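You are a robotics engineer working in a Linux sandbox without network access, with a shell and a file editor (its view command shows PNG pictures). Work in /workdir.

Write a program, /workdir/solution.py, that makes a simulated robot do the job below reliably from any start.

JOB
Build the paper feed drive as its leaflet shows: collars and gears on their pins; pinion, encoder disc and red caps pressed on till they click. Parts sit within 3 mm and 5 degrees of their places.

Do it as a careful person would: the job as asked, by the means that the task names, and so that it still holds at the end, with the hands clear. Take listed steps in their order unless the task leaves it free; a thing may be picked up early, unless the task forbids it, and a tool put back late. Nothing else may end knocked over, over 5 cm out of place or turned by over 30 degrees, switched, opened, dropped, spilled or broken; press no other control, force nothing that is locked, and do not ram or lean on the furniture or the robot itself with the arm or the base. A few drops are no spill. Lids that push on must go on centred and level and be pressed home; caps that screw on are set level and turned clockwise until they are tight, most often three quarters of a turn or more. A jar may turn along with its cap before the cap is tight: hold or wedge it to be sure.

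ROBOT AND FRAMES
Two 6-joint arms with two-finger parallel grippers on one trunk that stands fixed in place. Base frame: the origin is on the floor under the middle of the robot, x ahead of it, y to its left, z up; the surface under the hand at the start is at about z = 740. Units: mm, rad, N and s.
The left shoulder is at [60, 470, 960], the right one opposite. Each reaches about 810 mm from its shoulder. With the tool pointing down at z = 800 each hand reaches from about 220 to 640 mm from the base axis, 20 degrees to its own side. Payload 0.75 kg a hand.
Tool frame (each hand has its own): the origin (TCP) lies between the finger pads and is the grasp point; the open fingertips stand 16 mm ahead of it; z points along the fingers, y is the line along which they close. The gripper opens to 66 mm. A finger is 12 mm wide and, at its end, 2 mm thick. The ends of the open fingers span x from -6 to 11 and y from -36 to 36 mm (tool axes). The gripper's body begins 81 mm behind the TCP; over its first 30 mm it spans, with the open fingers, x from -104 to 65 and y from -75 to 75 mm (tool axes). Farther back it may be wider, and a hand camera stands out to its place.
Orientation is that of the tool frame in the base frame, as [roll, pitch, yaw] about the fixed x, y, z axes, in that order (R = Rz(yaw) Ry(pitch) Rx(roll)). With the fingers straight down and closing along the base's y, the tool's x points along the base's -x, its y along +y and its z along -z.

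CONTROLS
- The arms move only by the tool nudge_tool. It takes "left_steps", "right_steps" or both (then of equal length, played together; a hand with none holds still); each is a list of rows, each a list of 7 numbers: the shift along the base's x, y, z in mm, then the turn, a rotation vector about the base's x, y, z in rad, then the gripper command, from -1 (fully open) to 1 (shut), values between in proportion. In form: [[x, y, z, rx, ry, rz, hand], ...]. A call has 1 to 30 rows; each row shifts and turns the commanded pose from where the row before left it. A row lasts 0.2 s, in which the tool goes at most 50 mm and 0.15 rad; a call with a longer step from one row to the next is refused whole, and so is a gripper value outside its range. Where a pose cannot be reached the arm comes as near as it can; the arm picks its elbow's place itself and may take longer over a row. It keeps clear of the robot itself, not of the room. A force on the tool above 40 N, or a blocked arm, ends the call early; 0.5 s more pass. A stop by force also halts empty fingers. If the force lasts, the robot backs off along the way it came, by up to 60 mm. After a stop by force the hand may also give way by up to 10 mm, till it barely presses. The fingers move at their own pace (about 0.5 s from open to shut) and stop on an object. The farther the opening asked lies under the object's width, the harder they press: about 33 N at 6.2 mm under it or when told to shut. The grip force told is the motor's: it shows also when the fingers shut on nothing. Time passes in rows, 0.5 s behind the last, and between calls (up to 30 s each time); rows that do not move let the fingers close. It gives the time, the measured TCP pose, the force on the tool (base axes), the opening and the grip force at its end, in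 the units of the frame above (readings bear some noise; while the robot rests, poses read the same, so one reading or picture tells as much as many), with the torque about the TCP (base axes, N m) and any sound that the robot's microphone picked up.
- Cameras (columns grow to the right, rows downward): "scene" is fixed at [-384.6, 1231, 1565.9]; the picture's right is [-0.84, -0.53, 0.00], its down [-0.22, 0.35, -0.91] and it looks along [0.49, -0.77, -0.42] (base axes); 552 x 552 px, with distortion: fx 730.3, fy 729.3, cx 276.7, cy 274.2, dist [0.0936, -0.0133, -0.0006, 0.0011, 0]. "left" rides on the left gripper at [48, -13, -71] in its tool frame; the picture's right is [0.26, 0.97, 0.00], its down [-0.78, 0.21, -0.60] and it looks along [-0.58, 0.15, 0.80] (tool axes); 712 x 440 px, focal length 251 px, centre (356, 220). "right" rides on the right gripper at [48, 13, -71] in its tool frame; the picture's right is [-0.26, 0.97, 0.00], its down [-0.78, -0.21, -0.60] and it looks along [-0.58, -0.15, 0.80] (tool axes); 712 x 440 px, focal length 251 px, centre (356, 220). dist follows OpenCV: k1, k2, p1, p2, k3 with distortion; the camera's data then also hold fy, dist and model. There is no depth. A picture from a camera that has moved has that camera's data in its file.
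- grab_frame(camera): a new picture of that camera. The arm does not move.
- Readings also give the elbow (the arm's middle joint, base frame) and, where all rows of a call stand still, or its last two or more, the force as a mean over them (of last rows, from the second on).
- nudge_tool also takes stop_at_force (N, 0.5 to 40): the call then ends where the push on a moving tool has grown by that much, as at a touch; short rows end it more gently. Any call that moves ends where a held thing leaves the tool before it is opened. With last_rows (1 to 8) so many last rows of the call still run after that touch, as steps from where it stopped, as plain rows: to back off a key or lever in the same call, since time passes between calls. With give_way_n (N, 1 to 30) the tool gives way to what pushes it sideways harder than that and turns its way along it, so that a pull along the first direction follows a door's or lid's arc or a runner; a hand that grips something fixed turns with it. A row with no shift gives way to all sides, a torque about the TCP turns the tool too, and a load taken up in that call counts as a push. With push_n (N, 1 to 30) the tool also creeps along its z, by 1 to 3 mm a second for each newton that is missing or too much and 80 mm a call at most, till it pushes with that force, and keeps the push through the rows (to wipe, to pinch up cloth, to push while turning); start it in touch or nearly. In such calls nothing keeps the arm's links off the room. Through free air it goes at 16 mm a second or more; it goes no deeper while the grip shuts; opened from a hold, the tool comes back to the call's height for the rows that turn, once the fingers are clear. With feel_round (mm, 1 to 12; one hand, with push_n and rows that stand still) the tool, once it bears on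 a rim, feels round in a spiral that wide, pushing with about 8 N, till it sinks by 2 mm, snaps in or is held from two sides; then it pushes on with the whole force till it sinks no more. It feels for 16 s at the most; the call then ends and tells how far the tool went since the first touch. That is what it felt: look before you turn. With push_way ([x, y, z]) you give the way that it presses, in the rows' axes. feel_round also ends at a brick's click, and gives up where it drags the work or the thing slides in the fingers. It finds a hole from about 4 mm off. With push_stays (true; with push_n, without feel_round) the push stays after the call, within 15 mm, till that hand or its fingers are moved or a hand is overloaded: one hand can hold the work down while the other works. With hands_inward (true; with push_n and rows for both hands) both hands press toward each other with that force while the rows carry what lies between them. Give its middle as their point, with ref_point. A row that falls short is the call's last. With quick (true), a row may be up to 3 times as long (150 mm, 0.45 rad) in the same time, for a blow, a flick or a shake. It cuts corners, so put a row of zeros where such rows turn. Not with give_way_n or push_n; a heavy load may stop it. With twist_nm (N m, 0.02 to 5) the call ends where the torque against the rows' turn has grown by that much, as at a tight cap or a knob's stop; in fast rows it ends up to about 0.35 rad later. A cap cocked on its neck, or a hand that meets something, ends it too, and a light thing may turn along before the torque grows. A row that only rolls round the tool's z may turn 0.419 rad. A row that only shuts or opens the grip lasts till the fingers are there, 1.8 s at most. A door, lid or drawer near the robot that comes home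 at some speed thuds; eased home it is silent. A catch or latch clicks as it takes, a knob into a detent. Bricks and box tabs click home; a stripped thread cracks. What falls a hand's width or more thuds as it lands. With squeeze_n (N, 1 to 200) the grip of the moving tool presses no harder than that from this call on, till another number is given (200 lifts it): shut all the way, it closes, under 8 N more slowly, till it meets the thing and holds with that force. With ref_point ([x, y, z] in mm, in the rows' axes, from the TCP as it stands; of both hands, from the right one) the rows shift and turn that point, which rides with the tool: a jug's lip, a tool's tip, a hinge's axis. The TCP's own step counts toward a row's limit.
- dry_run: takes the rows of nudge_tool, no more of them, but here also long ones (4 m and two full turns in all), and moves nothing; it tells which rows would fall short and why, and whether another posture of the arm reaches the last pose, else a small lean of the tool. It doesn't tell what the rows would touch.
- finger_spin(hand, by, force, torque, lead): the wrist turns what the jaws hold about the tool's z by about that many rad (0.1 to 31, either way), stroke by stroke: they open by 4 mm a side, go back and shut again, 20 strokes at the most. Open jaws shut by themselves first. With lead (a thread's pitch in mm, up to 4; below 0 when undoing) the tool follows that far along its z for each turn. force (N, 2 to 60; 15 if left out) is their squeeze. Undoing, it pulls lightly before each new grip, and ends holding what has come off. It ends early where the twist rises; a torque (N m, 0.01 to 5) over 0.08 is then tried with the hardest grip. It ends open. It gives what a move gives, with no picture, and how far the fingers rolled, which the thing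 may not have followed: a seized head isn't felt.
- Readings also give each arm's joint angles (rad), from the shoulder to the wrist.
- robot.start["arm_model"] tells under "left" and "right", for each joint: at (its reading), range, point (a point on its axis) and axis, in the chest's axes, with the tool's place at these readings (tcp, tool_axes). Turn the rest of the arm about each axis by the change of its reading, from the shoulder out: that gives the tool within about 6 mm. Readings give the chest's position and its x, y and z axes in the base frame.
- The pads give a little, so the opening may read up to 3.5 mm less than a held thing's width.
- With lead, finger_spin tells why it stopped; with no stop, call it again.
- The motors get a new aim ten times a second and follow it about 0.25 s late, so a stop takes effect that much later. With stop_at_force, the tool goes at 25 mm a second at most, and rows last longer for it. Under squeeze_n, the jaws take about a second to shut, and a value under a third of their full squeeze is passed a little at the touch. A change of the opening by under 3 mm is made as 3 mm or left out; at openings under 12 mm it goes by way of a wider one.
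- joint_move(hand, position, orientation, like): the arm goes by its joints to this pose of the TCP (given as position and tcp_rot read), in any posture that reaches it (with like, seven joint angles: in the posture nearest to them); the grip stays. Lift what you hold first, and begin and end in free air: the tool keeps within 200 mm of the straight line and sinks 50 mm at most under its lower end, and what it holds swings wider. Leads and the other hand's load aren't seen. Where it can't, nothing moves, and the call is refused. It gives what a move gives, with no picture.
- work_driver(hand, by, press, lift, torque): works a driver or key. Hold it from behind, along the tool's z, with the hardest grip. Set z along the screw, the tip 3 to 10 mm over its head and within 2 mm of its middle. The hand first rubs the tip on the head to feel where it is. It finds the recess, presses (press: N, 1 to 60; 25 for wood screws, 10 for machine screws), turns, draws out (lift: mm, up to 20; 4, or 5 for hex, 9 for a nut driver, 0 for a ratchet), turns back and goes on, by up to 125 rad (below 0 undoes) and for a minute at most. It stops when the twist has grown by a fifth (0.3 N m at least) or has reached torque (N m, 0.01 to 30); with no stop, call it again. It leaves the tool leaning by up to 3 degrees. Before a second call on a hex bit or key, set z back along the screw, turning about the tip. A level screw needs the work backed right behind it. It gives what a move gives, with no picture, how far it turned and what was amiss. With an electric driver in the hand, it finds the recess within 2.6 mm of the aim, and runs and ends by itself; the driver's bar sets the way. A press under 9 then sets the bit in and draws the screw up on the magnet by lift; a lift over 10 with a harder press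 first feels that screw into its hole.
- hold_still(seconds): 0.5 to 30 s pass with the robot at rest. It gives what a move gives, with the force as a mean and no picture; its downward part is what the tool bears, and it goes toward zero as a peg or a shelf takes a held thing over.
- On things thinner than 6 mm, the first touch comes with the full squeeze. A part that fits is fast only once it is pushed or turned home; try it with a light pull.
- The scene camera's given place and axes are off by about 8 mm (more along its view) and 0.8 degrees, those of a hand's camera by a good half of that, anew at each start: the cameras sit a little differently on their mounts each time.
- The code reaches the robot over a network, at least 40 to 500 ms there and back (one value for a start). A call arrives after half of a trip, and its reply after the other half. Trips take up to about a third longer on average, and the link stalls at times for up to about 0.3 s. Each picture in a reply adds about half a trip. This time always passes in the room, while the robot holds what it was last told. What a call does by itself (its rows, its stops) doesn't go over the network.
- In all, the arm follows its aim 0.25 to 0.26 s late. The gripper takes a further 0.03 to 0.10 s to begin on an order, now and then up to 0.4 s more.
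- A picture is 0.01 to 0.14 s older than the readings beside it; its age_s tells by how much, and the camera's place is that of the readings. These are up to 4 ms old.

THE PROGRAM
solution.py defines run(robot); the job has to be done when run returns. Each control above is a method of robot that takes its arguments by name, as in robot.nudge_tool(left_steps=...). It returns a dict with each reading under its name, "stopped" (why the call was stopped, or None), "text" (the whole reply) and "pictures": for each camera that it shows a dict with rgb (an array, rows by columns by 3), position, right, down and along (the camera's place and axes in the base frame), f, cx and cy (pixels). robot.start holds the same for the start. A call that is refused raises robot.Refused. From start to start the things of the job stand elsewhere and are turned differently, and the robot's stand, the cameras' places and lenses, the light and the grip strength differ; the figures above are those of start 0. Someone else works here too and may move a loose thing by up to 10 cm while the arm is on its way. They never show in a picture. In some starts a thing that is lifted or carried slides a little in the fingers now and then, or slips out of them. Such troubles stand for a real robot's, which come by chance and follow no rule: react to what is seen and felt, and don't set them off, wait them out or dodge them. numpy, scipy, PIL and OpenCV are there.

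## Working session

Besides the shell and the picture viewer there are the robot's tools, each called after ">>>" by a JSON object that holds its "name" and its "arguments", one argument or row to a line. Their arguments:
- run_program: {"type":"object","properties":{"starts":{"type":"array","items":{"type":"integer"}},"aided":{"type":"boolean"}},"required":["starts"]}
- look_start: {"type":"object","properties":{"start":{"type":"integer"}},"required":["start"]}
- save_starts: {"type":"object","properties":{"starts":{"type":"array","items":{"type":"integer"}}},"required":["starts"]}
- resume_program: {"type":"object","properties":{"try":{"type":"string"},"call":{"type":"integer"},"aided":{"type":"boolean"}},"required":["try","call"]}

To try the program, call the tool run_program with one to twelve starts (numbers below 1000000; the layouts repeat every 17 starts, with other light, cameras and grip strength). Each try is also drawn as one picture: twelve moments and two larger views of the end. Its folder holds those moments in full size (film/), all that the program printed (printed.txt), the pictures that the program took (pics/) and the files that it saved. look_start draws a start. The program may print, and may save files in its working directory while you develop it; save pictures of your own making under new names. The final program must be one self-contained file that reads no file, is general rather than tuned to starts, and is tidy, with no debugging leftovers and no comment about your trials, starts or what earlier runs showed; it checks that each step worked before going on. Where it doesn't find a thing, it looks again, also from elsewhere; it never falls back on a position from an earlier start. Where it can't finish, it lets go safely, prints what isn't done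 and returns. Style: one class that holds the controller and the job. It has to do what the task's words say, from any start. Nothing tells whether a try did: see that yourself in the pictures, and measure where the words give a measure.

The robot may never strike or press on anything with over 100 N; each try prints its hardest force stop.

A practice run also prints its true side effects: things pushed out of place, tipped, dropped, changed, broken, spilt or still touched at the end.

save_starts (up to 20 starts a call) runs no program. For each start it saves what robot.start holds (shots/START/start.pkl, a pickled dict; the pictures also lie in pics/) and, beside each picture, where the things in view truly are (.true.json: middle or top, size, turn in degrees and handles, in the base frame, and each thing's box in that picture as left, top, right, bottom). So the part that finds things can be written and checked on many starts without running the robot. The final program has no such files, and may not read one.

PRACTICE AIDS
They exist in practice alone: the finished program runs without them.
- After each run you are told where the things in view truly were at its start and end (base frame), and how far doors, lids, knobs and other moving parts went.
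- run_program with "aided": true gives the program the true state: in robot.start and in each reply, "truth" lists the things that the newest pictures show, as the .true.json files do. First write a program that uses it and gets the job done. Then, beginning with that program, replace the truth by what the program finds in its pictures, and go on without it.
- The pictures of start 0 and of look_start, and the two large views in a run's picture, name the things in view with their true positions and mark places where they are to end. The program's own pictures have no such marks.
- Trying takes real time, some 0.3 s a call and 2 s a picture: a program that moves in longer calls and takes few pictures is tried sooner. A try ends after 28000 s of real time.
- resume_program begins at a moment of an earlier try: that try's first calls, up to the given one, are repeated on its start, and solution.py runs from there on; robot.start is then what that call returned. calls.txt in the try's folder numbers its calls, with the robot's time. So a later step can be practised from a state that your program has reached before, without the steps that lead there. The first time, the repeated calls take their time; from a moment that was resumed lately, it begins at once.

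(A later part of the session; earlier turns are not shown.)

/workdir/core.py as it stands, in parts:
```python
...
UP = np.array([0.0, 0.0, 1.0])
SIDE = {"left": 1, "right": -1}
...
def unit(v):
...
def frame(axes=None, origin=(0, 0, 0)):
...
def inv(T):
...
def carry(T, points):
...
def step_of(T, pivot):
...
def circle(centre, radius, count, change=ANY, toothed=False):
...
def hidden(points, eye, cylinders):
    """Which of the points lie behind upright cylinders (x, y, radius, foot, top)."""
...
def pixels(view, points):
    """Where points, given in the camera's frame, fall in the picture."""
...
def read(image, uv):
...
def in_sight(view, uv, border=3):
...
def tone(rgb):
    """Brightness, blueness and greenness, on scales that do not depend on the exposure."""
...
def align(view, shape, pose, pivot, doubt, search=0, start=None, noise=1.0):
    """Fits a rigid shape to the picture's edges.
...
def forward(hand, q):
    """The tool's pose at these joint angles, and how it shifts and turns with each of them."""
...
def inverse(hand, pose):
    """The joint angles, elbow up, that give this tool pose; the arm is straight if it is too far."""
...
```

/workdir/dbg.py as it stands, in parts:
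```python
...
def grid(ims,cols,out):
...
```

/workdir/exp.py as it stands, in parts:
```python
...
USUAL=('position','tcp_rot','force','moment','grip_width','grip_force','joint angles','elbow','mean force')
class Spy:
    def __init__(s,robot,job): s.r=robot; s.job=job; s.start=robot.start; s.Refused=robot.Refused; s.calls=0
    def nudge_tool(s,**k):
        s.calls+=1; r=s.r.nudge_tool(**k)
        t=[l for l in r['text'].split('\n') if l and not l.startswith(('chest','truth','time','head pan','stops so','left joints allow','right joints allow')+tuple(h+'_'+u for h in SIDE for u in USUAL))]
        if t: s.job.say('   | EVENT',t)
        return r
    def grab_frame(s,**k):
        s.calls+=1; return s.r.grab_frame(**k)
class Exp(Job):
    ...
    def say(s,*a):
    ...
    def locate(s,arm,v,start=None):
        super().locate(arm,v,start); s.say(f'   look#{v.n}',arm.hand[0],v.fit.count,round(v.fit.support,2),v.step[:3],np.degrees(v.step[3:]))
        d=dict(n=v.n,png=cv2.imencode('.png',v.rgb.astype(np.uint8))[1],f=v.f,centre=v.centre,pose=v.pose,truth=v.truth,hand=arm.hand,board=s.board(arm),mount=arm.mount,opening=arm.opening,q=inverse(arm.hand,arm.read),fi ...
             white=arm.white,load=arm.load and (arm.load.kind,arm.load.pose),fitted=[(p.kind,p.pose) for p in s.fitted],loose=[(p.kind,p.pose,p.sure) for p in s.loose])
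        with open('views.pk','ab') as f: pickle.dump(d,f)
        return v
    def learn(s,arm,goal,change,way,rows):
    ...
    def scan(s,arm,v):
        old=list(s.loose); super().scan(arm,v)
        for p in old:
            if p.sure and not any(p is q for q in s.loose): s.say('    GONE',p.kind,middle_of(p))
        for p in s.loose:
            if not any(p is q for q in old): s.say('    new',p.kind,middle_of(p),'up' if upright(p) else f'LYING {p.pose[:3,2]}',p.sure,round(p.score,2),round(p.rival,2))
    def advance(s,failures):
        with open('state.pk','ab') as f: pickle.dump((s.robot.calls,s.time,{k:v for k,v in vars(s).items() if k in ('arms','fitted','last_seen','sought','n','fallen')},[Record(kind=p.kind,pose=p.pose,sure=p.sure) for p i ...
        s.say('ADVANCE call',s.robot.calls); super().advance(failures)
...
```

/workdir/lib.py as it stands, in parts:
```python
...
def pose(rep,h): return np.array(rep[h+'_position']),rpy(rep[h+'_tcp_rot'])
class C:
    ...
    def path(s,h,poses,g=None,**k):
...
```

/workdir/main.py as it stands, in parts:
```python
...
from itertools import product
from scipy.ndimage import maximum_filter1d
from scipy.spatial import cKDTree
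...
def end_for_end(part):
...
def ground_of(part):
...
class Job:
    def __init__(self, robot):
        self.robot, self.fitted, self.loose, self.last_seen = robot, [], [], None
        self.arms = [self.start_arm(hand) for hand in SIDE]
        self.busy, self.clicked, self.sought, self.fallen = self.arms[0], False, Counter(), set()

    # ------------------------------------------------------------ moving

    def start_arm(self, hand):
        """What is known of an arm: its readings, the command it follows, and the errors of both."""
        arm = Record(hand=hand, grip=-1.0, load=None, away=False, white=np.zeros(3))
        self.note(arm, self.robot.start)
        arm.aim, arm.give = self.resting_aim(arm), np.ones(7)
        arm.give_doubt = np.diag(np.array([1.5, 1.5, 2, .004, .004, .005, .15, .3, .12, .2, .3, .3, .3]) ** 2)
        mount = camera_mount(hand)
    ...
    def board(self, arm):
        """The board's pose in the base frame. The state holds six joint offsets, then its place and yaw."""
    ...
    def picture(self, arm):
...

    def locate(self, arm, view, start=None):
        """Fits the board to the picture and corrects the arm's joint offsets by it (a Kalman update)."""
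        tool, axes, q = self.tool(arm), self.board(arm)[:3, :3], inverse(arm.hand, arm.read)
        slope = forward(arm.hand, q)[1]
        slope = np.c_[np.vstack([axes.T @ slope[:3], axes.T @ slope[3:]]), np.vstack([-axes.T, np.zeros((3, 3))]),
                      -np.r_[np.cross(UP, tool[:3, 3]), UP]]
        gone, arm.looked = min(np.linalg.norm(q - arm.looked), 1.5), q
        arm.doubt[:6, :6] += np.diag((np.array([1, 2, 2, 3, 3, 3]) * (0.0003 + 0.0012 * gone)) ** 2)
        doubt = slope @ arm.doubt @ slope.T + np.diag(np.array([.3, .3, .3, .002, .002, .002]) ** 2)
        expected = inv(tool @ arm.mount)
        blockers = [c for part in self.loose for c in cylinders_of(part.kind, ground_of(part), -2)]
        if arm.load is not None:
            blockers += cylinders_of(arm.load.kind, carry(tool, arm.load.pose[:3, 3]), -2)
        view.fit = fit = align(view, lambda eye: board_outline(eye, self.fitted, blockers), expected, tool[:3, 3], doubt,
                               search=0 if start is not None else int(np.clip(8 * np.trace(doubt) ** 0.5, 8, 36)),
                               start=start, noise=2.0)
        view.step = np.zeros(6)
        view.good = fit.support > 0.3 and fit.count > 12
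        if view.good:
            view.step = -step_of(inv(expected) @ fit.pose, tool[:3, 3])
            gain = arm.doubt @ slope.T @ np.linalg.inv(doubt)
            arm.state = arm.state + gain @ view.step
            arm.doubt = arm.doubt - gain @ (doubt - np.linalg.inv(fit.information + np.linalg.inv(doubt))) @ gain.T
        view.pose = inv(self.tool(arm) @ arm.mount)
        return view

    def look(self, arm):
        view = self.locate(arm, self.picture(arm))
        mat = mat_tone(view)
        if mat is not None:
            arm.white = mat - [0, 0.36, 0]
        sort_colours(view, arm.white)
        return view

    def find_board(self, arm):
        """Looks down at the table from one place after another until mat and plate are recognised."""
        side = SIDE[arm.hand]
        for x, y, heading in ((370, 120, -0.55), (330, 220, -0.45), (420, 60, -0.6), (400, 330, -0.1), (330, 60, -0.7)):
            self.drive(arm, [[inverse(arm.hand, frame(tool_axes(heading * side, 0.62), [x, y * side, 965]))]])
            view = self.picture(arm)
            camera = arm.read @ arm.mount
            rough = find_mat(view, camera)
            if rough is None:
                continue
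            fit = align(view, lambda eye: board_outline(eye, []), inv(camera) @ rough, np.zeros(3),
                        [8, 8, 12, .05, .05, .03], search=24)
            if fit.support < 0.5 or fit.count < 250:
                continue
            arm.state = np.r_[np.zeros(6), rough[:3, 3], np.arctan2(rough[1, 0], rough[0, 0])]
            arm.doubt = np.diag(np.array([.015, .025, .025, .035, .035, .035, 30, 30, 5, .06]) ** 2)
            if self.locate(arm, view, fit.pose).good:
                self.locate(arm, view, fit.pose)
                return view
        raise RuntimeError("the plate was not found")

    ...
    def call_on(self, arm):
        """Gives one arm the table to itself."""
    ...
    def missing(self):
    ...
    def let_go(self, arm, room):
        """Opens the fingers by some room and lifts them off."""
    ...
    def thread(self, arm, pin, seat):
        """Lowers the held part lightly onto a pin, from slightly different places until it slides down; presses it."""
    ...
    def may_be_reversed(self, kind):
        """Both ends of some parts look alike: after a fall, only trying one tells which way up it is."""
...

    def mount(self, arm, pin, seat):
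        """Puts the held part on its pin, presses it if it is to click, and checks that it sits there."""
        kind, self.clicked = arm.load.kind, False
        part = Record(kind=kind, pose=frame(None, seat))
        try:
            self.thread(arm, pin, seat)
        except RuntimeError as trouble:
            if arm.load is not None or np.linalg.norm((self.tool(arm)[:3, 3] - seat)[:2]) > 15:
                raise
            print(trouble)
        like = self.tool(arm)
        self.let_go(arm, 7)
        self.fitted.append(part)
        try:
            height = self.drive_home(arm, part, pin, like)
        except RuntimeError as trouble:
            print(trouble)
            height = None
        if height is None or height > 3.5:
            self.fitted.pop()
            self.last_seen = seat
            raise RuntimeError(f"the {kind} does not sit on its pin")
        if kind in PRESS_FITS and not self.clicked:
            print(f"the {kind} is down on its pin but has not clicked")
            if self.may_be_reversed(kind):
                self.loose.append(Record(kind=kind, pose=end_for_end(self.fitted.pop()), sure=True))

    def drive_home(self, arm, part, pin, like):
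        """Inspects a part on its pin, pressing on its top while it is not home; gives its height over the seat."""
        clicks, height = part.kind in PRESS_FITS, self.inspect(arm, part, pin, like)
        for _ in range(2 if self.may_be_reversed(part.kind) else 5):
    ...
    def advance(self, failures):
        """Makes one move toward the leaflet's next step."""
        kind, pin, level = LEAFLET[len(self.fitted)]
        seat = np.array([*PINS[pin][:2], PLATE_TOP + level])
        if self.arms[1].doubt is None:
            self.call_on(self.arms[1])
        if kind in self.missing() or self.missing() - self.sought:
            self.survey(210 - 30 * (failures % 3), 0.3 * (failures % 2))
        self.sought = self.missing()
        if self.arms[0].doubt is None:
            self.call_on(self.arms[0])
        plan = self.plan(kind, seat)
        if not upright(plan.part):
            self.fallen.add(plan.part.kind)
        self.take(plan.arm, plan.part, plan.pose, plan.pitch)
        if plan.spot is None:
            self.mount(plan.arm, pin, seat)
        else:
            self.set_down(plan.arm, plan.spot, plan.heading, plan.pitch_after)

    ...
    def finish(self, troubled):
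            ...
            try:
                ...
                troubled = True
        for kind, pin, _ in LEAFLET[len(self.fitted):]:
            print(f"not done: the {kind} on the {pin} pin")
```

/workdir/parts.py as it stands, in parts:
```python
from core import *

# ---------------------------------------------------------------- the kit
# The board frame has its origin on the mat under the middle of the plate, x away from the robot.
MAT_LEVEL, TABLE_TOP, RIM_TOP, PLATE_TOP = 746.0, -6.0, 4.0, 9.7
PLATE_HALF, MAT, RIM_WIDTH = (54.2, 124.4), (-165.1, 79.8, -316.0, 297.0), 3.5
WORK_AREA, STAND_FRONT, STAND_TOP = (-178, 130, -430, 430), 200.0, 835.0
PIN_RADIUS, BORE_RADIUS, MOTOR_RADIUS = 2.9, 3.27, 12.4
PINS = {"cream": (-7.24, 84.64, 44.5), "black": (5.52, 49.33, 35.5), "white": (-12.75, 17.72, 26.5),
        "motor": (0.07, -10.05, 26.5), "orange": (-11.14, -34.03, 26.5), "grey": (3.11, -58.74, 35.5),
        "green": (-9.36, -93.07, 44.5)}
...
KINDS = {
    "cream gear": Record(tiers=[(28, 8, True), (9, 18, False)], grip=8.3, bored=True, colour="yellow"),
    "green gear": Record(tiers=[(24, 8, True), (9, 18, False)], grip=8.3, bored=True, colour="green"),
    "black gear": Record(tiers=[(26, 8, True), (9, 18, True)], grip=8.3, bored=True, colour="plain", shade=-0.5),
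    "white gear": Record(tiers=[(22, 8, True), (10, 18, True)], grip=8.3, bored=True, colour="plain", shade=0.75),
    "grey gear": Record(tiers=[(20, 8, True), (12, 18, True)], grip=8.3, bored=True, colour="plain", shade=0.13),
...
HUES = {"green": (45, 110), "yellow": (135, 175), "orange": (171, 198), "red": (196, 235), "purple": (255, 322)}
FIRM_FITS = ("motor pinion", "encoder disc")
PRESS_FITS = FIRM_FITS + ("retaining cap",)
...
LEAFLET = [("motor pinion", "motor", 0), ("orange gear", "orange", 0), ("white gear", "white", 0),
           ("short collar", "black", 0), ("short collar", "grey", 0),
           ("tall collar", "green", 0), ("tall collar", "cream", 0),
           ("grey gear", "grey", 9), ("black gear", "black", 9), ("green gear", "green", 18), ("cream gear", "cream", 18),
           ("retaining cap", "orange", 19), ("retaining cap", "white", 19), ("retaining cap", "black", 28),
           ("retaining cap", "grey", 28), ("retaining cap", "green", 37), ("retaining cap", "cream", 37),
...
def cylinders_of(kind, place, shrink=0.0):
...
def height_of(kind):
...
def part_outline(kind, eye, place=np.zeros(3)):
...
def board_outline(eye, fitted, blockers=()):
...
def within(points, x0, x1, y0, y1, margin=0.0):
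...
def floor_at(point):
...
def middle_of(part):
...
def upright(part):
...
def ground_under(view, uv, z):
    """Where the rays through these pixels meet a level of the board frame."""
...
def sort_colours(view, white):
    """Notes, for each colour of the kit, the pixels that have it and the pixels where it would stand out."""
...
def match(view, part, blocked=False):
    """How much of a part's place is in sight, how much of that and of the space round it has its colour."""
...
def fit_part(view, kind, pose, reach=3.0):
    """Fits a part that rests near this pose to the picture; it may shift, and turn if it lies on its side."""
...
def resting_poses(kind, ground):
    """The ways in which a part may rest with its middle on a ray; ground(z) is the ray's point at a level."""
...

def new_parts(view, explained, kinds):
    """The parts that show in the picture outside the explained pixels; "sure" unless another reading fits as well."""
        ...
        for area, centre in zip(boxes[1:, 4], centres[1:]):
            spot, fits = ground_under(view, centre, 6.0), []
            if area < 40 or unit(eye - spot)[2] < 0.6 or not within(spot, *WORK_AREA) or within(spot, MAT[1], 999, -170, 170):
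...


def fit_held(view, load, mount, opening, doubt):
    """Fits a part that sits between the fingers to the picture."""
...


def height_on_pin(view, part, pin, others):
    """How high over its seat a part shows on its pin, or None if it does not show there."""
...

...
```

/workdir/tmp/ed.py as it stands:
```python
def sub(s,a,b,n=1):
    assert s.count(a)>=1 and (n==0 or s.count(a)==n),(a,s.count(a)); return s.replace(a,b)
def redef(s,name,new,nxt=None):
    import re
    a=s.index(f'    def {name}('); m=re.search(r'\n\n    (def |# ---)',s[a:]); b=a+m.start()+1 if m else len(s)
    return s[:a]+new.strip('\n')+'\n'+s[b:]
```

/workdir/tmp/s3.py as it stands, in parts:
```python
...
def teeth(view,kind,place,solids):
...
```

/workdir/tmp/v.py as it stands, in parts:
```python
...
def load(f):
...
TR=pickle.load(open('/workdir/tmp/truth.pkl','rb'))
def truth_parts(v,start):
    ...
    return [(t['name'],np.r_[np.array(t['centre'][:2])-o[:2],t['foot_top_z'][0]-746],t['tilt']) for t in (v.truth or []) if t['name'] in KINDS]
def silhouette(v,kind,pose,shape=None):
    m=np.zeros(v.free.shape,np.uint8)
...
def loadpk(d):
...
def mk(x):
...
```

View /workdir/tmp/a.png

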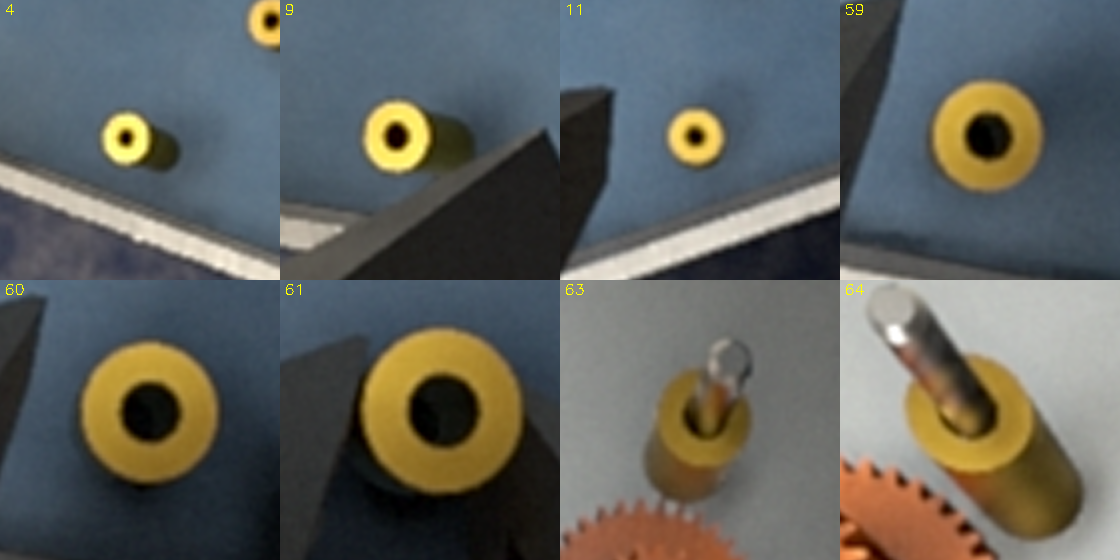

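```bash
cd /workdir && cat > tmp/s5.py <<'E'
import sys; sys.path.insert(0,'/workdir/tmp')
from v import *
def reading(v,kind,top):
    uv=pixels(v,carry(v.pose,top)); fl=floor_at(top); h=height_of(kind)
    return fit_part(v,kind,frame(None,ground_under(v,uv,fl+h)-UP*h))
def foot_fill(v,tall,short):
    has,tells=v.colours['yellow']
    extra=silhouette(v,tall,-0.7)&~silhouette(v,short,0.7)
    return (extra&tells).sum(),(extra&tells&has).sum()/((extra&tells).sum()+1e-9)
R=[]
for d in sorted(glob.glob('runs/027_*')+glob.glob('runs/024_*')+glob.glob('runs/023_*')):
    st=int(d.split('start')[1]); D=loadpk(d)
    for n,x in D.items():
        if len(x['fitted'])>7: break
        T=[t for t in truth_parts(Record(**x),st) if 'collar' in t[0] and t[2]<5 and t[1][2]<2 and t[1][2]>-8]
        v=None
        for kind,p,_ in T:
            c=carry(x['pose'],p+UP*9)
            if c[2]<40 or c[2]>330: continue
            if v is None: v=mk(x); sort_colours(v,x['white'])
            if match(v,Record(kind=kind,pose=frame(None,p))).seen<0.8: continue
            eye=inv(v.pose)[:3,3]; ray=eye-p-UP*9
            if unit(ray)[2]<0.6: continue
            f=fit_part(v,kind,frame(None,p))
            if f.score<0.6: continue
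            other='tall collar' if kind=='short collar' else 'short collar'
            g=reading(v,other,f.pose[:3,3]+UP*height_of(kind))
            a,b=(f,g) if kind=='tall collar' else (g,f)
            R.append((d,n,kind,np.linalg.norm(ray),np.degrees(np.arccos(unit(ray)[2])),f.score,g.score,f.fit.support,g.fit.support,*foot_fill(v,a,b)))
pickle.dump(R,open('tmp/s5.pkl','wb'))
E
time python3 tmp/s5.py; cat > tmp/s6.py <<'E'
import pickle,numpy as np
np.set_printoptions(precision=2,suppress=True,linewidth=170)
R=pickle.load(open('tmp/s5.pkl','rb'))
for kind in ('tall collar','short collar'):
    A=np.array([r[3:] for r in R if r[2]==kind])
    for d0,d1 in ((0,115),(115,150),(150,230),(230,400)):
        for a0,a1 in ((0,10),(10,20),(20,30),(30,55)):
            a=A[(A[:,0]>d0)&(A[:,0]<d1)&(A[:,1]>a0)&(A[:,1]<a1)]
            if len(a): 
                k=a[:,6]>=12
                print(kind,d0,a0,len(a),'margin',np.percentile(a[:,2]-a[:,3],[0,5,50]),'foot',k.sum(),np.percentile(a[k,7],[0,5,50,95,100]) if k.any() else '')
E
python3 tmp/s6.py
```

```text
Traceback (most recent call last):
  File "/workdir/tmp/s5.py", line 29, in <module>
    R.append((d,n,kind,np.linalg.norm(ray),np.degrees(np.arccos(unit(ray)[2])),f.score,g.score,f.fit.support,g.fit.support,*foot_fill(v,a,b)))
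                                                                                                                            ~~~~~~~~~^^^^^^^
  File "/workdir/tmp/s5.py", line 8, in foot_fill
    extra=silhouette(v,tall,-0.7)&~silhouette(v,short,0.7)
          ~~~~~~~~~~^^^^^^^^^^^^^
  File "/workdir/tmp/v.py", line 16, in silhouette
    for x,y,r,a,b in cylinders_of(kind,np.zeros(3)):
                     ~~~~~~~~~~~~^^^^^^^^^^^^^^^^^^
  File "/workdir/parts.py", line 46, in cylinders_of
    feet = [0] + [tier[1] for tier in KINDS[kind].tiers]
                                      ~~~~~^^^^^^
TypeError: unhashable type: 'types.SimpleNamespace'

real	0m0.902s
user	0m1.059s
sys	0m0.147s
Traceback (most recent call last):
  File "/workdir/tmp/s6.py", line 3, in <module>
    R=pickle.load(open('tmp/s5.pkl','rb'))
                  ~~~~^^^^^^^^^^^^^^^^^^^
FileNotFoundError: [Errno 2] No such file or directory: 'tmp/s5.pkl'
```

```bash
cd /workdir && sed -i 's/^def silhouette(v,kind,pose,shape=None)/def silhouette_old(v,kind,pose,shape=None)/' tmp/v.py && time python3 tmp/s5.py; python3 tmp/s6.py
```

```text
tall collar 0 0 35 margin [0.02 0.1  0.23] foot 2 [0.   0.02 0.15 0.29 0.31]
tall collar 0 10 7 margin [0.04 0.06 0.18] foot 5 [0.   0.04 0.27 0.78 0.83]
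tall collar 0 20 5 margin [0.29 0.29 0.35] foot 5 [0.63 0.66 0.96 0.99 1.  ]
tall collar 0 30 6 margin [0.2  0.23 0.37] foot 6 [0.67 0.72 0.91 0.97 0.98]
tall collar 115 0 85 margin [-0.05 -0.03  0.09] foot 1 [0.58 0.58 0.58 0.58 0.58]
tall collar 115 10 12 margin [-0.01  0.    0.1 ] foot 5 [0.   0.   0.75 0.93 0.97]
tall collar 115 20 21 margin [0.04 0.05 0.21] foot 21 [0.06 0.37 0.87 1.   1.  ]
tall collar 115 30 32 margin [0.16 0.19 0.34] foot 32 [0.79 0.82 0.93 0.99 1.  ]
tall collar 150 0 17 margin [-0.07 -0.06 -0.01] foot 0 
tall collar 150 10 48 margin [-0.04 -0.02  0.  ] foot 39 [0.   0.   0.   0.23 0.46]
tall collar 150 20 64 margin [-0.14 -0.03  0.03] foot 64 [0.   0.12 0.51 0.93 0.99]
tall collar 150 30 135 margin [-0.04  0.03  0.16] foot 135 [0.44 0.56 0.89 1.   1.  ]
tall collar 230 10 28 margin [-0.1  -0.09 -0.01] foot 0 
tall collar 230 20 17 margin [-0.01 -0.01  0.03] foot 12 [0.   0.04 0.55 0.97 0.97]
tall collar 230 30 176 margin [-0.06 -0.03  0.1 ] foot 176 [0.06 0.21 0.75 0.98 1.  ]
short collar 0 0 44 margin [0.11 0.24 0.31] foot 0 
short collar 0 10 17 margin [0.3  0.3  0.33] foot 7 [0. 0. 0. 0. 0.]
short collar 0 20 4 margin [0.37 0.37 0.39] foot 4 [0. 0. 0. 0. 0.]
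short collar 0 30 3 margin [0.21 0.24 0.46] foot 3 [0. 0. 0. 0. 0.]
short collar 115 0 68 margin [0.06 0.1  0.23] foot 0 
short collar 115 10 25 margin [0.1  0.23 0.29] foot 16 [0. 0. 0. 0. 0.]
short collar 115 20 6 margin [0.32 0.33 0.38] foot 6 [0. 0. 0. 0. 0.]
short collar 115 30 12 margin [0.32 0.33 0.44] foot 12 [0. 0. 0. 0. 0.]
short collar 150 0 29 margin [0.01 0.03 0.06] foot 0 
short collar 150 10 53 margin [0.03 0.05 0.12] foot 26 [0. 0. 0. 0. 0.]
short collar 150 20 105 margin [0.09 0.12 0.19] foot 104 [0. 0. 0. 0. 0.]
short collar 150 30 125 margin [0.16 0.2  0.32] foot 125 [0. 0. 0. 0. 0.]
short collar 230 0 12 margin [-0.   -0.    0.07] foot 0 
short collar 230 10 16 margin [0.05 0.05 0.08] foot 2 [0. 0. 0. 0. 0.]
short collar 230 20 46 margin [0.1  0.11 0.14] foot 41 [0. 0. 0. 0. 0.]
short collar 230 30 202 margin [0.09 0.16 0.24] foot 200 [0.   0.   0.   0.   0.02]
real	2m52.329s
user	4m54.679s
sys	0m1.923s
```

```bash
cd /workdir && cat > tmp/s7.py <<'E'
import sys; sys.path.insert(0,'/workdir/tmp')
from v import *
import json
for L in range(17):
    o=TR[L][0]; seen={}
    for f in glob.glob(f'shots/{L}/**/*.true.json',recursive=True):
        J=json.load(open(f)); J=J['things'] if isinstance(J,dict) and 'things' in J else J
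        for t in J:
            if t['name'] in KINDS:
                p=np.array(t['centre'][:2])-o[:2]
                if not within(p,*MAT,-8) or t.get('tilt',0)>5: seen[(t['name'],*p.round())]=t.get('tilt')
    print(L,o[:2].round(),[(k[0],int(k[1]),int(k[2]),v) for k,v in seen.items()])
ims=[cv2.resize(cv2.imread(glob.glob(f'shots/{L}/**/*scene.png',recursive=True)[0]),(230,230)) for L in range(17)]
grid(ims,6,'tmp/a.png')
E
python3 tmp/s7.py
```

```text
0 [525. -20.] [('tall collar', 40, 310, 0)]
1 [525.  30.] [('tall collar', -91, 315, 0)]
2 [575.  30.] []
3 [575.  80.] []
4 [575. -20.] []
5 [475. -20.] [('short collar', 26, 314, 0), ('retaining cap', -36, 307, 0)]
6 [475.  30.] [('short collar', 95, 309, 0)]
7 [425.  80.] [('tall collar', 55, 313, 0), ('tall collar', -67, 313, 0)]
8 [525.  30.] [('retaining cap', 96, 227, 0)]
9 [575.  80.] [('short collar', -133, 307, 0), ('short collar', 93, 263, 0)]
10 [475.  30.] [('tall collar', 94, 269, 0)]
11 [575. -20.] [('tall collar', -107, 364, 0)]
12 [575.  80.] [('tall collar', -73, 311, 0), ('retaining cap', 25, 315, 0)]
13 [425.  30.] [('tall collar', 92, 227, 0), ('retaining cap', -146, 307, 0)]
14 [575.  80.] [('motor pinion', 71, 317, 90)]
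15 [425.  30.] []
16 [425. 130.] [('tall collar', -64, 312, 0)]
```

View /workdir/tmp/a.png

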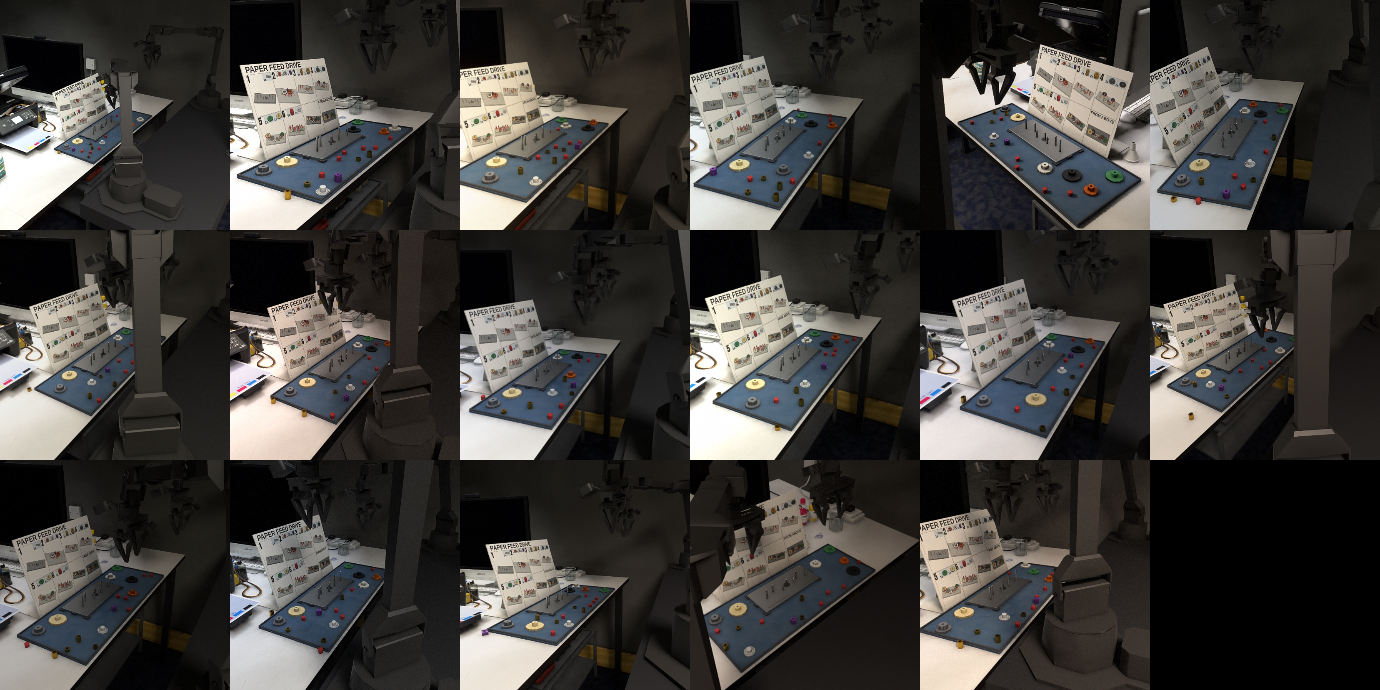

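```bash
cd /workdir && cp main.py old/main6.py && cp parts.py old/parts6.py && python3 - <<'E'
import sys; sys.path.insert(0,'tmp')
from ed import *
s=open('parts.py').read()
s=sub(s,'''FIRM_FITS = ("motor''','''COLLARS = ("tall collar", "short collar")
FIRM_FITS = ("motor''')
s=sub(s,'''def new_parts(view, explained, kinds):''','''def collar_by_side(view, part):
    """Which collar stands there, or None: their tops are alike, so only a view of the side tells."""
    top, floor = carry(part.pose, UP * height_of(part.kind)), part.pose[2, 3]
    uv, (has, tells) = pixels(view, carry(view.pose, top)), view.colours["yellow"]
    tall, short = (Record(kind=kind, pose=frame(None, ground_under(view, uv, floor + height_of(kind)) - UP * height_of(kind)))
                   for kind in COLLARS)
    foot = has[silhouette(view, tall, -0.7) & ~silhouette(view, short, 0.7) & tells]
    if len(foot) >= 12 and foot.mean() > 0.3:
        return tall.kind
    if len(foot) >= 12 and foot.mean() < 0.04 and unit(inv(view.pose)[:3, 3] - top)[2] < 0.88:
        return short.kind
    return None


def readings_of(view, kind, centre, area):
    """The ways in which a part of this kind could make a patch of this centre and area in the picture."""
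    for pose in resting_poses(kind, lambda z: ground_under(view, centre, z)):
        if 0.45 < area / (silhouette(view, Record(kind=kind, pose=pose)).sum() + 1) < 1.6:
            part = fit_part(view, kind, pose)
            told = collar_by_side(view, part) if kind in COLLARS and upright(part) else kind
            part.score += 0.03 * upright(part) - 0.2 * (told not in (kind, None))
            part.sure = told == kind and part.match.seen > 0.88
            yield part


def new_parts(view, explained, kinds):''')
a=s.index('            spot, fits = ground_under(view, centre, 6.0), []'); b=s.index('def fit_held')
s=s[:a]+'''            spot = ground_under(view, centre, 6.0)
            if area < 40 or unit(eye - spot)[2] < 0.6 or not within(spot, *WORK_AREA) or within(spot, MAT[1], 999, -170, 170):
                continue
            fits = [part for kind in kinds if KINDS[kind].colour == colour for part in readings_of(view, kind, centre, area)]
            best = max(fits, key=lambda part: part.score, default=None)
            if best is not None and best.score > 0.66 and best.match.seen > 0.7:
                rival = max((p.score for p in fits if (p.kind, upright(p)) != (best.kind, upright(best))), default=0)
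                best.sure &= best.score > max(0.72, rival + 0.07)
                found.append(best)
    return found


'''+s[b:]
a=s.index('def height_on_pin')
s=s[:a]+'''def teeth_show(view, radius, centre, solids):
    """The share of the shading round a level circle that ripples with the pitch of a gear's teeth."""
    rim = circle(centre, radius + 0.2, 12 * radius)[:, :3]
    uv = pixels(view, carry(view.pose, rim))
    shade = tone(read(view.soft, uv))[:, 0]
    ripple = shade - gaussian_filter1d(shade, 4, mode="wrap")
    wave = gaussian_filter1d(ripple * np.exp(2j * np.pi * np.arange(len(rim)) / 6), 9, mode="wrap")
    share = 2 * np.abs(wave) ** 2 / (gaussian_filter1d(ripple ** 2, 9, mode="wrap") + 0.008 ** 2)
    share = share[in_sight(view, uv) & ~hidden(rim, inv(view.pose)[:3, 3], solids)]
    return share.mean() if len(share) > 60 else 0.0


def gear_height(view, kind, seat, heights, solids):
    """At which of these heights over its seat the teeth of a gear's disc show, or None."""
    radius, top, _ = KINDS[kind].tiers[0]
    shares = np.array([teeth_show(view, radius, place + UP * (top - 2.5), solids + cylinders_of(kind, place, -1)[1:])
                       for place in seat + UP * heights[:, None]])
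    return np.average(heights, weights=np.maximum(shares - 0.8 * shares.max(), 0)) if shares.max() > 0.35 else None


def height_on_pin(view, part, pin, others):
    """How high over its seat a part shows on its pin, or None if it does not show there."""
    seat = part.pose[:3, 3]
    pin_top = PLATE_TOP + PINS[pin][2]
    solids = [solid for other in others for solid in cylinders_of(other.kind, other.pose[:3, 3], 0.3)]
    if part.kind.endswith("gear"):
        return gear_height(view, part.kind, seat, np.arange(-6, pin_top - seat[2] + 3), solids)
    if KINDS[part.kind].bored:
        solids.append((*seat[:2], PIN_RADIUS + 0.5, seat[2] + height_of(part.kind) - 1, pin_top))

    def shape(eye):
        edges = part_outline(part.kind, eye)
        return edges[~hidden(edges[:, :3] + seat, eye + seat, solids)]
    for height in np.arange(0, pin_top - seat[2], 7):
        fit = align(view, shape, view.pose @ frame(None, seat + UP * height), np.zeros(3), [.3, .3, 4, .003, .003, 1e-4], 10)
        pose = inv(view.pose) @ fit.pose
        coloured = KINDS[part.kind].colour == "plain" or match(view, Record(kind=part.kind, pose=pose)).fill > 0.5
        if fit.count > 25 and fit.support > (0.42 if height or not KINDS[part.kind].bored else 0.3) and coloured \\
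                and pose[2, 3] > seat[2] - 5.5:
            return pose[2, 3] - seat[2]
    return None
'''
s=sub(s,"from core import *\n","from core import *\nfrom scipy.ndimage import gaussian_filter1d\n")
open('parts.py','w').write(s)
m=open('mk.py').read(); m=sub(m,"import maximum_filter1d","import gaussian_filter1d, maximum_filter1d"); open('mk.py','w').write(m)
e=open('exp.py').read(); e=sub(e,",round(p.score,2),round(p.rival,2))",",round(p.score,2))"); open('exp.py','w').write(e)
E
cat > tmp/s8.py <<'E'
import sys; sys.path.insert(0,'/workdir/tmp')
from v import *
from collections import Counter
R=pickle.load(open('tmp/s5.pkl','rb')); keys=sorted({(r[0],r[1]) for r in R if r[3]>120}); C=Counter(); cache={}
for d,n in keys[int(sys.argv[1])::2]:
    if d not in cache: cache={d:loadpk(d)}
    x=cache[d][n]; v=mk(x); sort_colours(v,x['white']); st=int(d.split('start')[1])
    v.colours={'yellow':v.colours['yellow']}
    T=[t for t in truth_parts(v,st) if 'collar' in t[0] and t[1][2]<2]
    for p in new_parts(v,v.free==0,COLLARS):
        t=min(T,key=lambda t:np.linalg.norm(t[1][:2]-middle_of(p)[:2]))
        if np.linalg.norm(t[1][:2]-middle_of(p)[:2])>12: continue
        ray=inv(v.pose)[:3,3]-middle_of(p); ang=np.degrees(np.arccos(unit(ray)[2]))
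        ok=t[0]==p.kind and upright(p)
        C[t[0],ang>30,ok,bool(p.sure)]+=1
        if p.sure and not ok: print('WRONG',d,n,t,p.kind,upright(p),round(ang),p.score)
for k in sorted(C): print(k,C[k])
E
(python3 tmp/s8.py 0 > tmp/o0 2>&1 &  python3 tmp/s8.py 1 > tmp/o1 2>&1; wait); cat tmp/o0 tmp/o1
```

```text
Still running in the background as job /tmp/bash_jobs.1000/0fb8a2c489a4 (pid 7318).
```

```bash
cd /workdir && cat /tmp/bash_jobs.1000/0fb8a2c489a4/stdout /tmp/bash_jobs.1000/0fb8a2c489a4/stderr
```

```text
('short collar', np.False_, False, False) 1
('short collar', np.False_, np.True_, False) 175
('short collar', np.False_, np.True_, True) 21
('short collar', np.True_, np.True_, False) 11
('short collar', np.True_, np.True_, True) 175
('tall collar', np.False_, False, False) 52
('tall collar', np.False_, np.True_, False) 55
('tall collar', np.False_, np.True_, True) 43
('tall collar', np.True_, False, False) 13
('tall collar', np.True_, np.True_, False) 24
('tall collar', np.True_, np.True_, True) 163
('short collar', np.False_, False, False) 1
('short collar', np.False_, np.True_, False) 178
('short collar', np.False_, np.True_, True) 16
('short collar', np.True_, np.True_, False) 16
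('short collar', np.True_, np.True_, True) 182
('tall collar', np.False_, False, False) 46
('tall collar', np.False_, np.True_, False) 58
('tall collar', np.False_, np.True_, True) 35
('tall collar', np.True_, False, False) 14
('tall collar', np.True_, np.True_, False) 20
('tall collar', np.True_, np.True_, True) 160
```

```bash
cd /workdir && cat > tmp/s9.py <<'E'
import sys; sys.path.insert(0,'/workdir/tmp')
from v import *
for d in sorted(glob.glob('runs/02[347]_*')+glob.glob('runs/017_*')):
    st=int(d.split('start')[1]); D=loadpk(d); first={}; 
    L=open(d+'/out.txt').read().split('\n'); out=[]
    for i,l in enumerate(L):
        if 'GONE' in l:
            kind=' '.join(l.split()[1:3]); nx=[m for m in L[max(0,i):] if m.startswith('    new '+kind)][:1]
            out.append(l.strip()[5:]+' -> '+(nx[0].split(kind)[1] if nx else ''))
    if out: print(d[5:],out)
E
python3 tmp/s9.py; awk 'length>120' core.py parts.py main.py | wc -l; ls runs/027_start118; cat runs/027_start118/printed.txt
```

```text
017_start0 ['short collar [28.81 52.6  14.19] ->  [28.84 52.9  14.19] up True 0.99 0.75', 'retaining cap [-76.29  62.29   5.99] ->  [-75.54  60.51   5.97] up True 0.98 0.71', 'retaining cap [  16.04 -201.34    6.  ] ->  [  -7.26 -257.67    6.  ] up True 0.99 0.74']
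017_start1 ['retaining cap [-86.15  93.5    5.99] ->  [-86.67  92.92   5.99] up True 0.96 0.74', 'retaining cap [-77.31  46.14   5.99] ->  [-76.96  44.94   5.98] up True 0.98 0.73', 'black gear [-96.74 -63.71   9.  ] ->  [ -94.59 -124.83    9.01] up True 0.8 0.38', 'retaining cap [-144.02 -151.09    6.  ] ->  [-143.53 -150.78    6.  ] up True 1.0 0.82']
017_start2 ['retaining cap [-78.81 104.77   5.99] ->  [-78.16 105.46   6.  ] up True 1.0 0.78']
017_start7 ['retaining cap [-152.13   81.25    5.98] ->  [-153.69   85.4     5.99] up False 0.83 0.79', 'motor pinion [-141.34  199.01    8.99] ->  [-140.38  194.71    8.98] up True 0.89 0.66']
023_start105 ['retaining cap [ -96.26 -306.82    6.01] ->  [ -95.34 -215.61    5.98] up True 0.96 0.86']
023_start106 ['cream gear [ 24.97 180.87   8.99] ->  [ 17.99 210.66   9.  ] up True 0.84 0']
024_start110 ['black gear [ -47.27 -235.66    9.  ] ->  [  -7.7  -180.39    9.02] up False 0.71 0']
024_start112 ['retaining cap [-144.09  -63.16    5.99] ->  [-116.2  -106.07    5.99] up True 1.0 0.75']
024_start113 ['black gear [ -48.28 -213.33    9.01] ->  [-112.91 -216.75    9.  ] up True 0.86 0.14']
024_start119 ['tall collar [-81.58 -23.47   9.  ] ->  [-92.86  26.27   8.98] up True 0.95 0.65']
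027_start115 ['white gear [-111.6  -107.19    9.01] ->  [-132.22  -26.98    9.  ] up True 0.73 0.5', 'retaining cap [ 15.36 192.6    6.  ] ->  [ 22.14 186.9    5.98] up True 0.98 0.71']
027_start118 ['retaining cap [-156.58   73.65    5.98] ->  [-101.88   46.67    5.99] up True 0.97 0.75']
027_start130 ['retaining cap [-82.96   4.73   5.99] ->  [-100.03  -67.17    5.99] up True 0.97 0.74']
027_start132 ['encoder disc [-126.69  190.37    7.02] ->  [-93.04 148.32   6.95] up True 0.85 0.44']
027_start140 ['white gear [ -94.21 -118.99    9.01] ->  [-97.74 -89.76   9.01] up True 0.84 0.51']
23
calls.txt
film
film.png
out.txt
pics
printed.txt
solution.py
state.pk
views.pk
t=80 the fingers did not close on the motor pinion
END 944.8 18
```

```bash
cd /workdir && python3 - <<'E'
import sys; sys.path.insert(0,'tmp')
from ed import *
s=open('main.py').read()
s=redef(s,'__init__','''
    def __init__(self, robot):
        self.robot = robot
        self.arms = [self.start_arm(hand) for hand in SIDE]
        self.busy = self.arms[0]    # the arm that moved last
        self.fitted = []            # parts on their pins, in the leaflet's order
        self.loose = []             # parts that lie about
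        self.last_seen = None       # where a part went missing
        self.sought = Counter()     # parts that the last survey did not find
        self.fallen = set()         # kinds of which a part has fallen over
        self.released = None        # the arm and pose that let a part go on its pin, until it is seen there
        self.clicked = False
''')
s=redef(s,'locate','''
    def locate(self, arm, view, start=None):
        """Corrects the arm's joint offsets by how the board fits the picture (a Kalman update), if it does."""
        tool, axes, q = self.tool(arm), self.board(arm)[:3, :3], inverse(arm.hand, arm.read)
        slope = forward(arm.hand, q)[1]
        slope = np.c_[np.vstack([axes.T @ slope[:3], axes.T @ slope[3:]]), np.vstack([-axes.T, np.zeros((3, 3))]),
                      -np.r_[np.cross(UP, tool[:3, 3]), UP]]
        gone, arm.looked = min(np.linalg.norm(q - arm.looked), 1.5), q
        arm.doubt[:6, :6] += np.diag((np.array([1, 2, 2, 3, 3, 3]) * (0.0003 + 0.0012 * gone)) ** 2)
        doubt = slope @ arm.doubt @ slope.T + np.diag(np.array([.3, .3, .3, .002, .002, .002]) ** 2)
        expected = inv(tool @ arm.mount)
        blockers = [c for part in self.loose for c in cylinders_of(part.kind, ground_of(part), -2)]
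        if arm.load is not None:
            blockers += cylinders_of(arm.load.kind, carry(tool, arm.load.pose[:3, 3]), -2)
        search = 0 if start is not None else int(np.clip(8 * np.trace(doubt) ** 0.5, 8, 36))
        fit = align(view, lambda eye: board_outline(eye, self.fitted, blockers), expected, tool[:3, 3], doubt,
                    search, start, noise=2.0)
        good = fit.support > 0.3 and fit.count > 12
        if good:
            gain = arm.doubt @ slope.T @ np.linalg.inv(doubt)
            arm.state = arm.state - gain @ step_of(inv(expected) @ fit.pose, tool[:3, 3])
            arm.doubt = arm.doubt - gain @ (doubt - np.linalg.inv(fit.information + np.linalg.inv(doubt))) @ gain.T
        view.pose = inv(self.tool(arm) @ arm.mount)
        return good
''')
s=sub(s,'''        view = self.locate(arm, self.picture(arm))
''','''        view = self.picture(arm)
        self.locate(arm, view)
''')
s=sub(s,'''            if self.locate(arm, view, fit.pose).good:
                self.locate(arm, view, fit.pose)
                return view
''','''            if self.locate(arm, view, fit.pose):
                self.locate(arm, view, fit.pose)
                return
            arm.doubt = None
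''')
s=redef(s,'mount','''
    def mount(self, arm, pin, seat):
        """Puts the held part on its pin and lets go; one that slips out over the pin may have slid down it."""
        self.clicked = False
        try:
            self.thread(arm, pin, seat)
        except RuntimeError as trouble:
            if arm.load is not None or np.linalg.norm((self.tool(arm)[:3, 3] - seat)[:2]) > 15:
                raise
            print(trouble)
        self.released = arm, self.tool(arm)
        self.let_go(arm, 7)

    def confirm(self, arm, like, kind, pin, seat):
        """Counts a part as fitted once it is seen at its seat, pressing it home first if need be."""
        part, height = Record(kind=kind, pose=frame(None, seat), home=False), None
        self.call_on(arm)
        self.fitted.append(part)
        try:
            height = self.drive_home(arm, part, pin, like)
        except RuntimeError as trouble:
            print(trouble)
        if height is None or height > 3.5:
            self.fitted.pop()
            self.last_seen = seat
            raise RuntimeError(f"the {kind} does not sit on its pin")
        self.released, part.home = None, self.clicked or kind not in PRESS_FITS
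        if not part.home and self.may_be_reversed(kind):
            self.loose.append(Record(kind=kind, pose=end_for_end(self.fitted.pop()), sure=True))
''')
s=sub(s,'''        plan = self.plan(kind, seat)
        if not upright''','''        released, self.released = self.released, None
        if released is not None and kind in self.missing():
            self.confirm(*released, kind, pin, seat)
            return
        plan = self.plan(kind, seat)
        if not upright''')
s=sub(s,'''            self.mount(plan.arm, pin, seat)
''','''            self.mount(plan.arm, pin, seat)
            self.confirm(*self.released, kind, pin, seat)
''')
s=sub(s,'''        for kind, pin, _ in LEAFLET[len(self.fitted):]:
            print(f"not done: the {kind} on the {pin} pin")''','''        for step, (kind, pin, _) in enumerate(LEAFLET):
            if step >= len(self.fitted):
                print(f"not done: the {kind} is not on the {pin} pin")
            elif not self.fitted[step].home:
                print(f"not done: the {kind} on the {pin} pin has not clicked")''')
open('main.py','w').write(s)
e=open('exp.py').read()
e=sub(e,'''        super().locate(arm,v,start); s.say(''','''        t0=s.tool(arm); good=super().locate(arm,v,start); v.fit=LASTFIT[0]; v.step=step_of(s.tool(arm)@inv(t0),t0[:3,3]); s.say(''')
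e=sub(e,'''pickle.dump(d,f)
        return v''','''pickle.dump(d,f)
        return good''')
e=sub(e,"class Spy:","LASTFIT=[None]; _align=align\ndef align(*a,**k):\n    LASTFIT[0]=_align(*a,**k); return LASTFIT[0]\nclass Spy:")
e=sub(e,"'sought','n','fallen')","'sought','n','fallen','released')")
open('exp.py','w').write(e)
E
cat tmp/smoke.py; grep -n '.\{121,\}' core.py parts.py main.py
```

```text
import sys,os,pickle,runpy,symtable,builtins,numpy as np
src=open('/workdir/solution.py').read(); os.makedirs('/workdir/tmp/smoke',exist_ok=True); os.chdir('/workdir/tmp/smoke')
G=runpy.run_path('/workdir/solution.py')
def walk(t):
    for y in t.get_symbols():
        if y.is_global() and y.is_referenced() and y.get_name() not in G and not hasattr(builtins,y.get_name()): print('UNDEFINED',y.get_name(),'in',t.get_name())
    for c in t.get_children(): walk(c)
walk(symtable.symtable(src,'s','exec'))
class R:
    class Refused(Exception): pass
    start=pickle.load(open('/workdir/shots/0/start.pkl','rb'))
    def nudge_tool(s,**k): return {**s.start,'stopped':None,'text':'x'}
    def grab_frame(s,camera): return {'pictures':s.start['pictures']}
import time; t=time.time()
class Stop(BaseException): pass
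n=[0]; f=R.nudge_tool
def lim(s,**k):
    n[0]+=1
    if n[0]>25: raise Stop
    return f(s,**k)
R.nudge_tool=lim
try: G['run'](R())
except Stop: print('smoke ok')
core.py:169:    strength = contrast ** 2 / (contrast ** 2 + np.where(toothed, 0.08, 0.15)[:, None] ** 2) * in_sight(view, scan[:, 3:-3], 0)
parts.py:27:    "encoder disc": Record(tiers=[(16.35, 2, False), (6.8, 14, False)], grip=5.0, bored=False, colour="plain", shade=0.65),
parts.py:37:           ("grey gear", "grey", 9), ("black gear", "black", 9), ("green gear", "green", 18), ("cream gear", "cream", 18),
parts.py:82:        edges += [line([s * hx, a, z], [s * hx, b, z], [s, 0, 0], 30, BLUER) for a, b in ((22 - hy, -16), (16, hy - 22))]
parts.py:85:    rim = np.vstack([line([x0, y0, 0], [x0, y1, 0], [1, 0, 0], 100, BLUER), line([x1, y0, 0], [x1, y1, 0], [-1, 0, 0], 100, BLUER),
parts.py:86:                     line([x0, y0, 0], [x1, y0, 0], [0, 1, 0], 50, BLUER), line([x0, y1, 0], [x1, y1, 0], [0, -1, 0], 50, BLUER)])
parts.py:113:    return np.vstack([np.linspace(a, b, int(np.linalg.norm(b - a) / 3)) for a, b in zip(corners, np.roll(corners, 1, 0))])
parts.py:242:    doubt = axes.T @ np.diag(np.array([reach, reach, 0.2, 1e-3, 1e-3, 1e-3 if abs(pose[2, 2]) > 0.95 else 0.3]) ** 2) @ axes
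parts.py:277:    tall, short = (Record(kind=kind, pose=frame(None, ground_under(view, uv, floor + height_of(kind)) - UP * height_of(kind)))
parts.py:306:            if area < 40 or unit(eye - spot)[2] < 0.6 or not within(spot, *WORK_AREA) or within(spot, MAT[1], 999, -170, 170):
parts.py:308:            fits = [part for kind in kinds if KINDS[kind].colour == colour for part in readings_of(view, kind, centre, area)]
parts.py:323:    return align(whole, shape, inv(mount) @ load.pose, UP * (KINDS[load.kind].grip + 4), [*doubt, 1e-4], search=10, noise=1.5)
parts.py:360:        fit = align(view, shape, view.pose @ frame(None, seat + UP * height), np.zeros(3), [.3, .3, 4, .003, .003, 1e-4], 10)
main.py:284:        gaps = [(near @ solid.equations[:, :3].T + solid.equations[:, 3]).max(axis=1).min(initial=50) for solid in solids]
main.py:287:        gaps += [(body[:, 2] - PLATE_TOP * on_plate(body, 15)).min() - 4, 50 if floor is None else corners[:, 2].min() - floor]
main.py:505:            if room[index] > KINDS[part.kind].tiers[0][0] + 7 and all(np.linalg.norm(spots[index] - spot) > 35 for spot in chosen):
main.py:534:                putting, put = self.best_pose(arm, footing(kind, hold, pitch_after), spot, grip_width(kind) + 14, obstacles,
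main.py:538:                    plans.append(Record(cost=cost + putting + abs(reach - 470) / 400 + 0.15 * arm.away, arm=arm, part=part,
main.py:539:                                        pose=pose, pitch=pitch, spot=spot, heading=heading_of(put), pitch_after=pitch_after))
main.py:544:        at_pin = self.ways(kind, release_place(seat), grip_width(kind) + 7, self.obstacles(), None, effort_for(kind), 1.6)
main.py:694:                while goal[2] < lowest[2] + 9 and self.clearance(arm, self.holding(arm, goal, like), opening, obstacles) < 1.5:
main.py:802:                cost, pose = self.best_pose(arm, footing(kind, arm.load.pose, pitch), spot, arm.opening + 14, self.obstacles())
```

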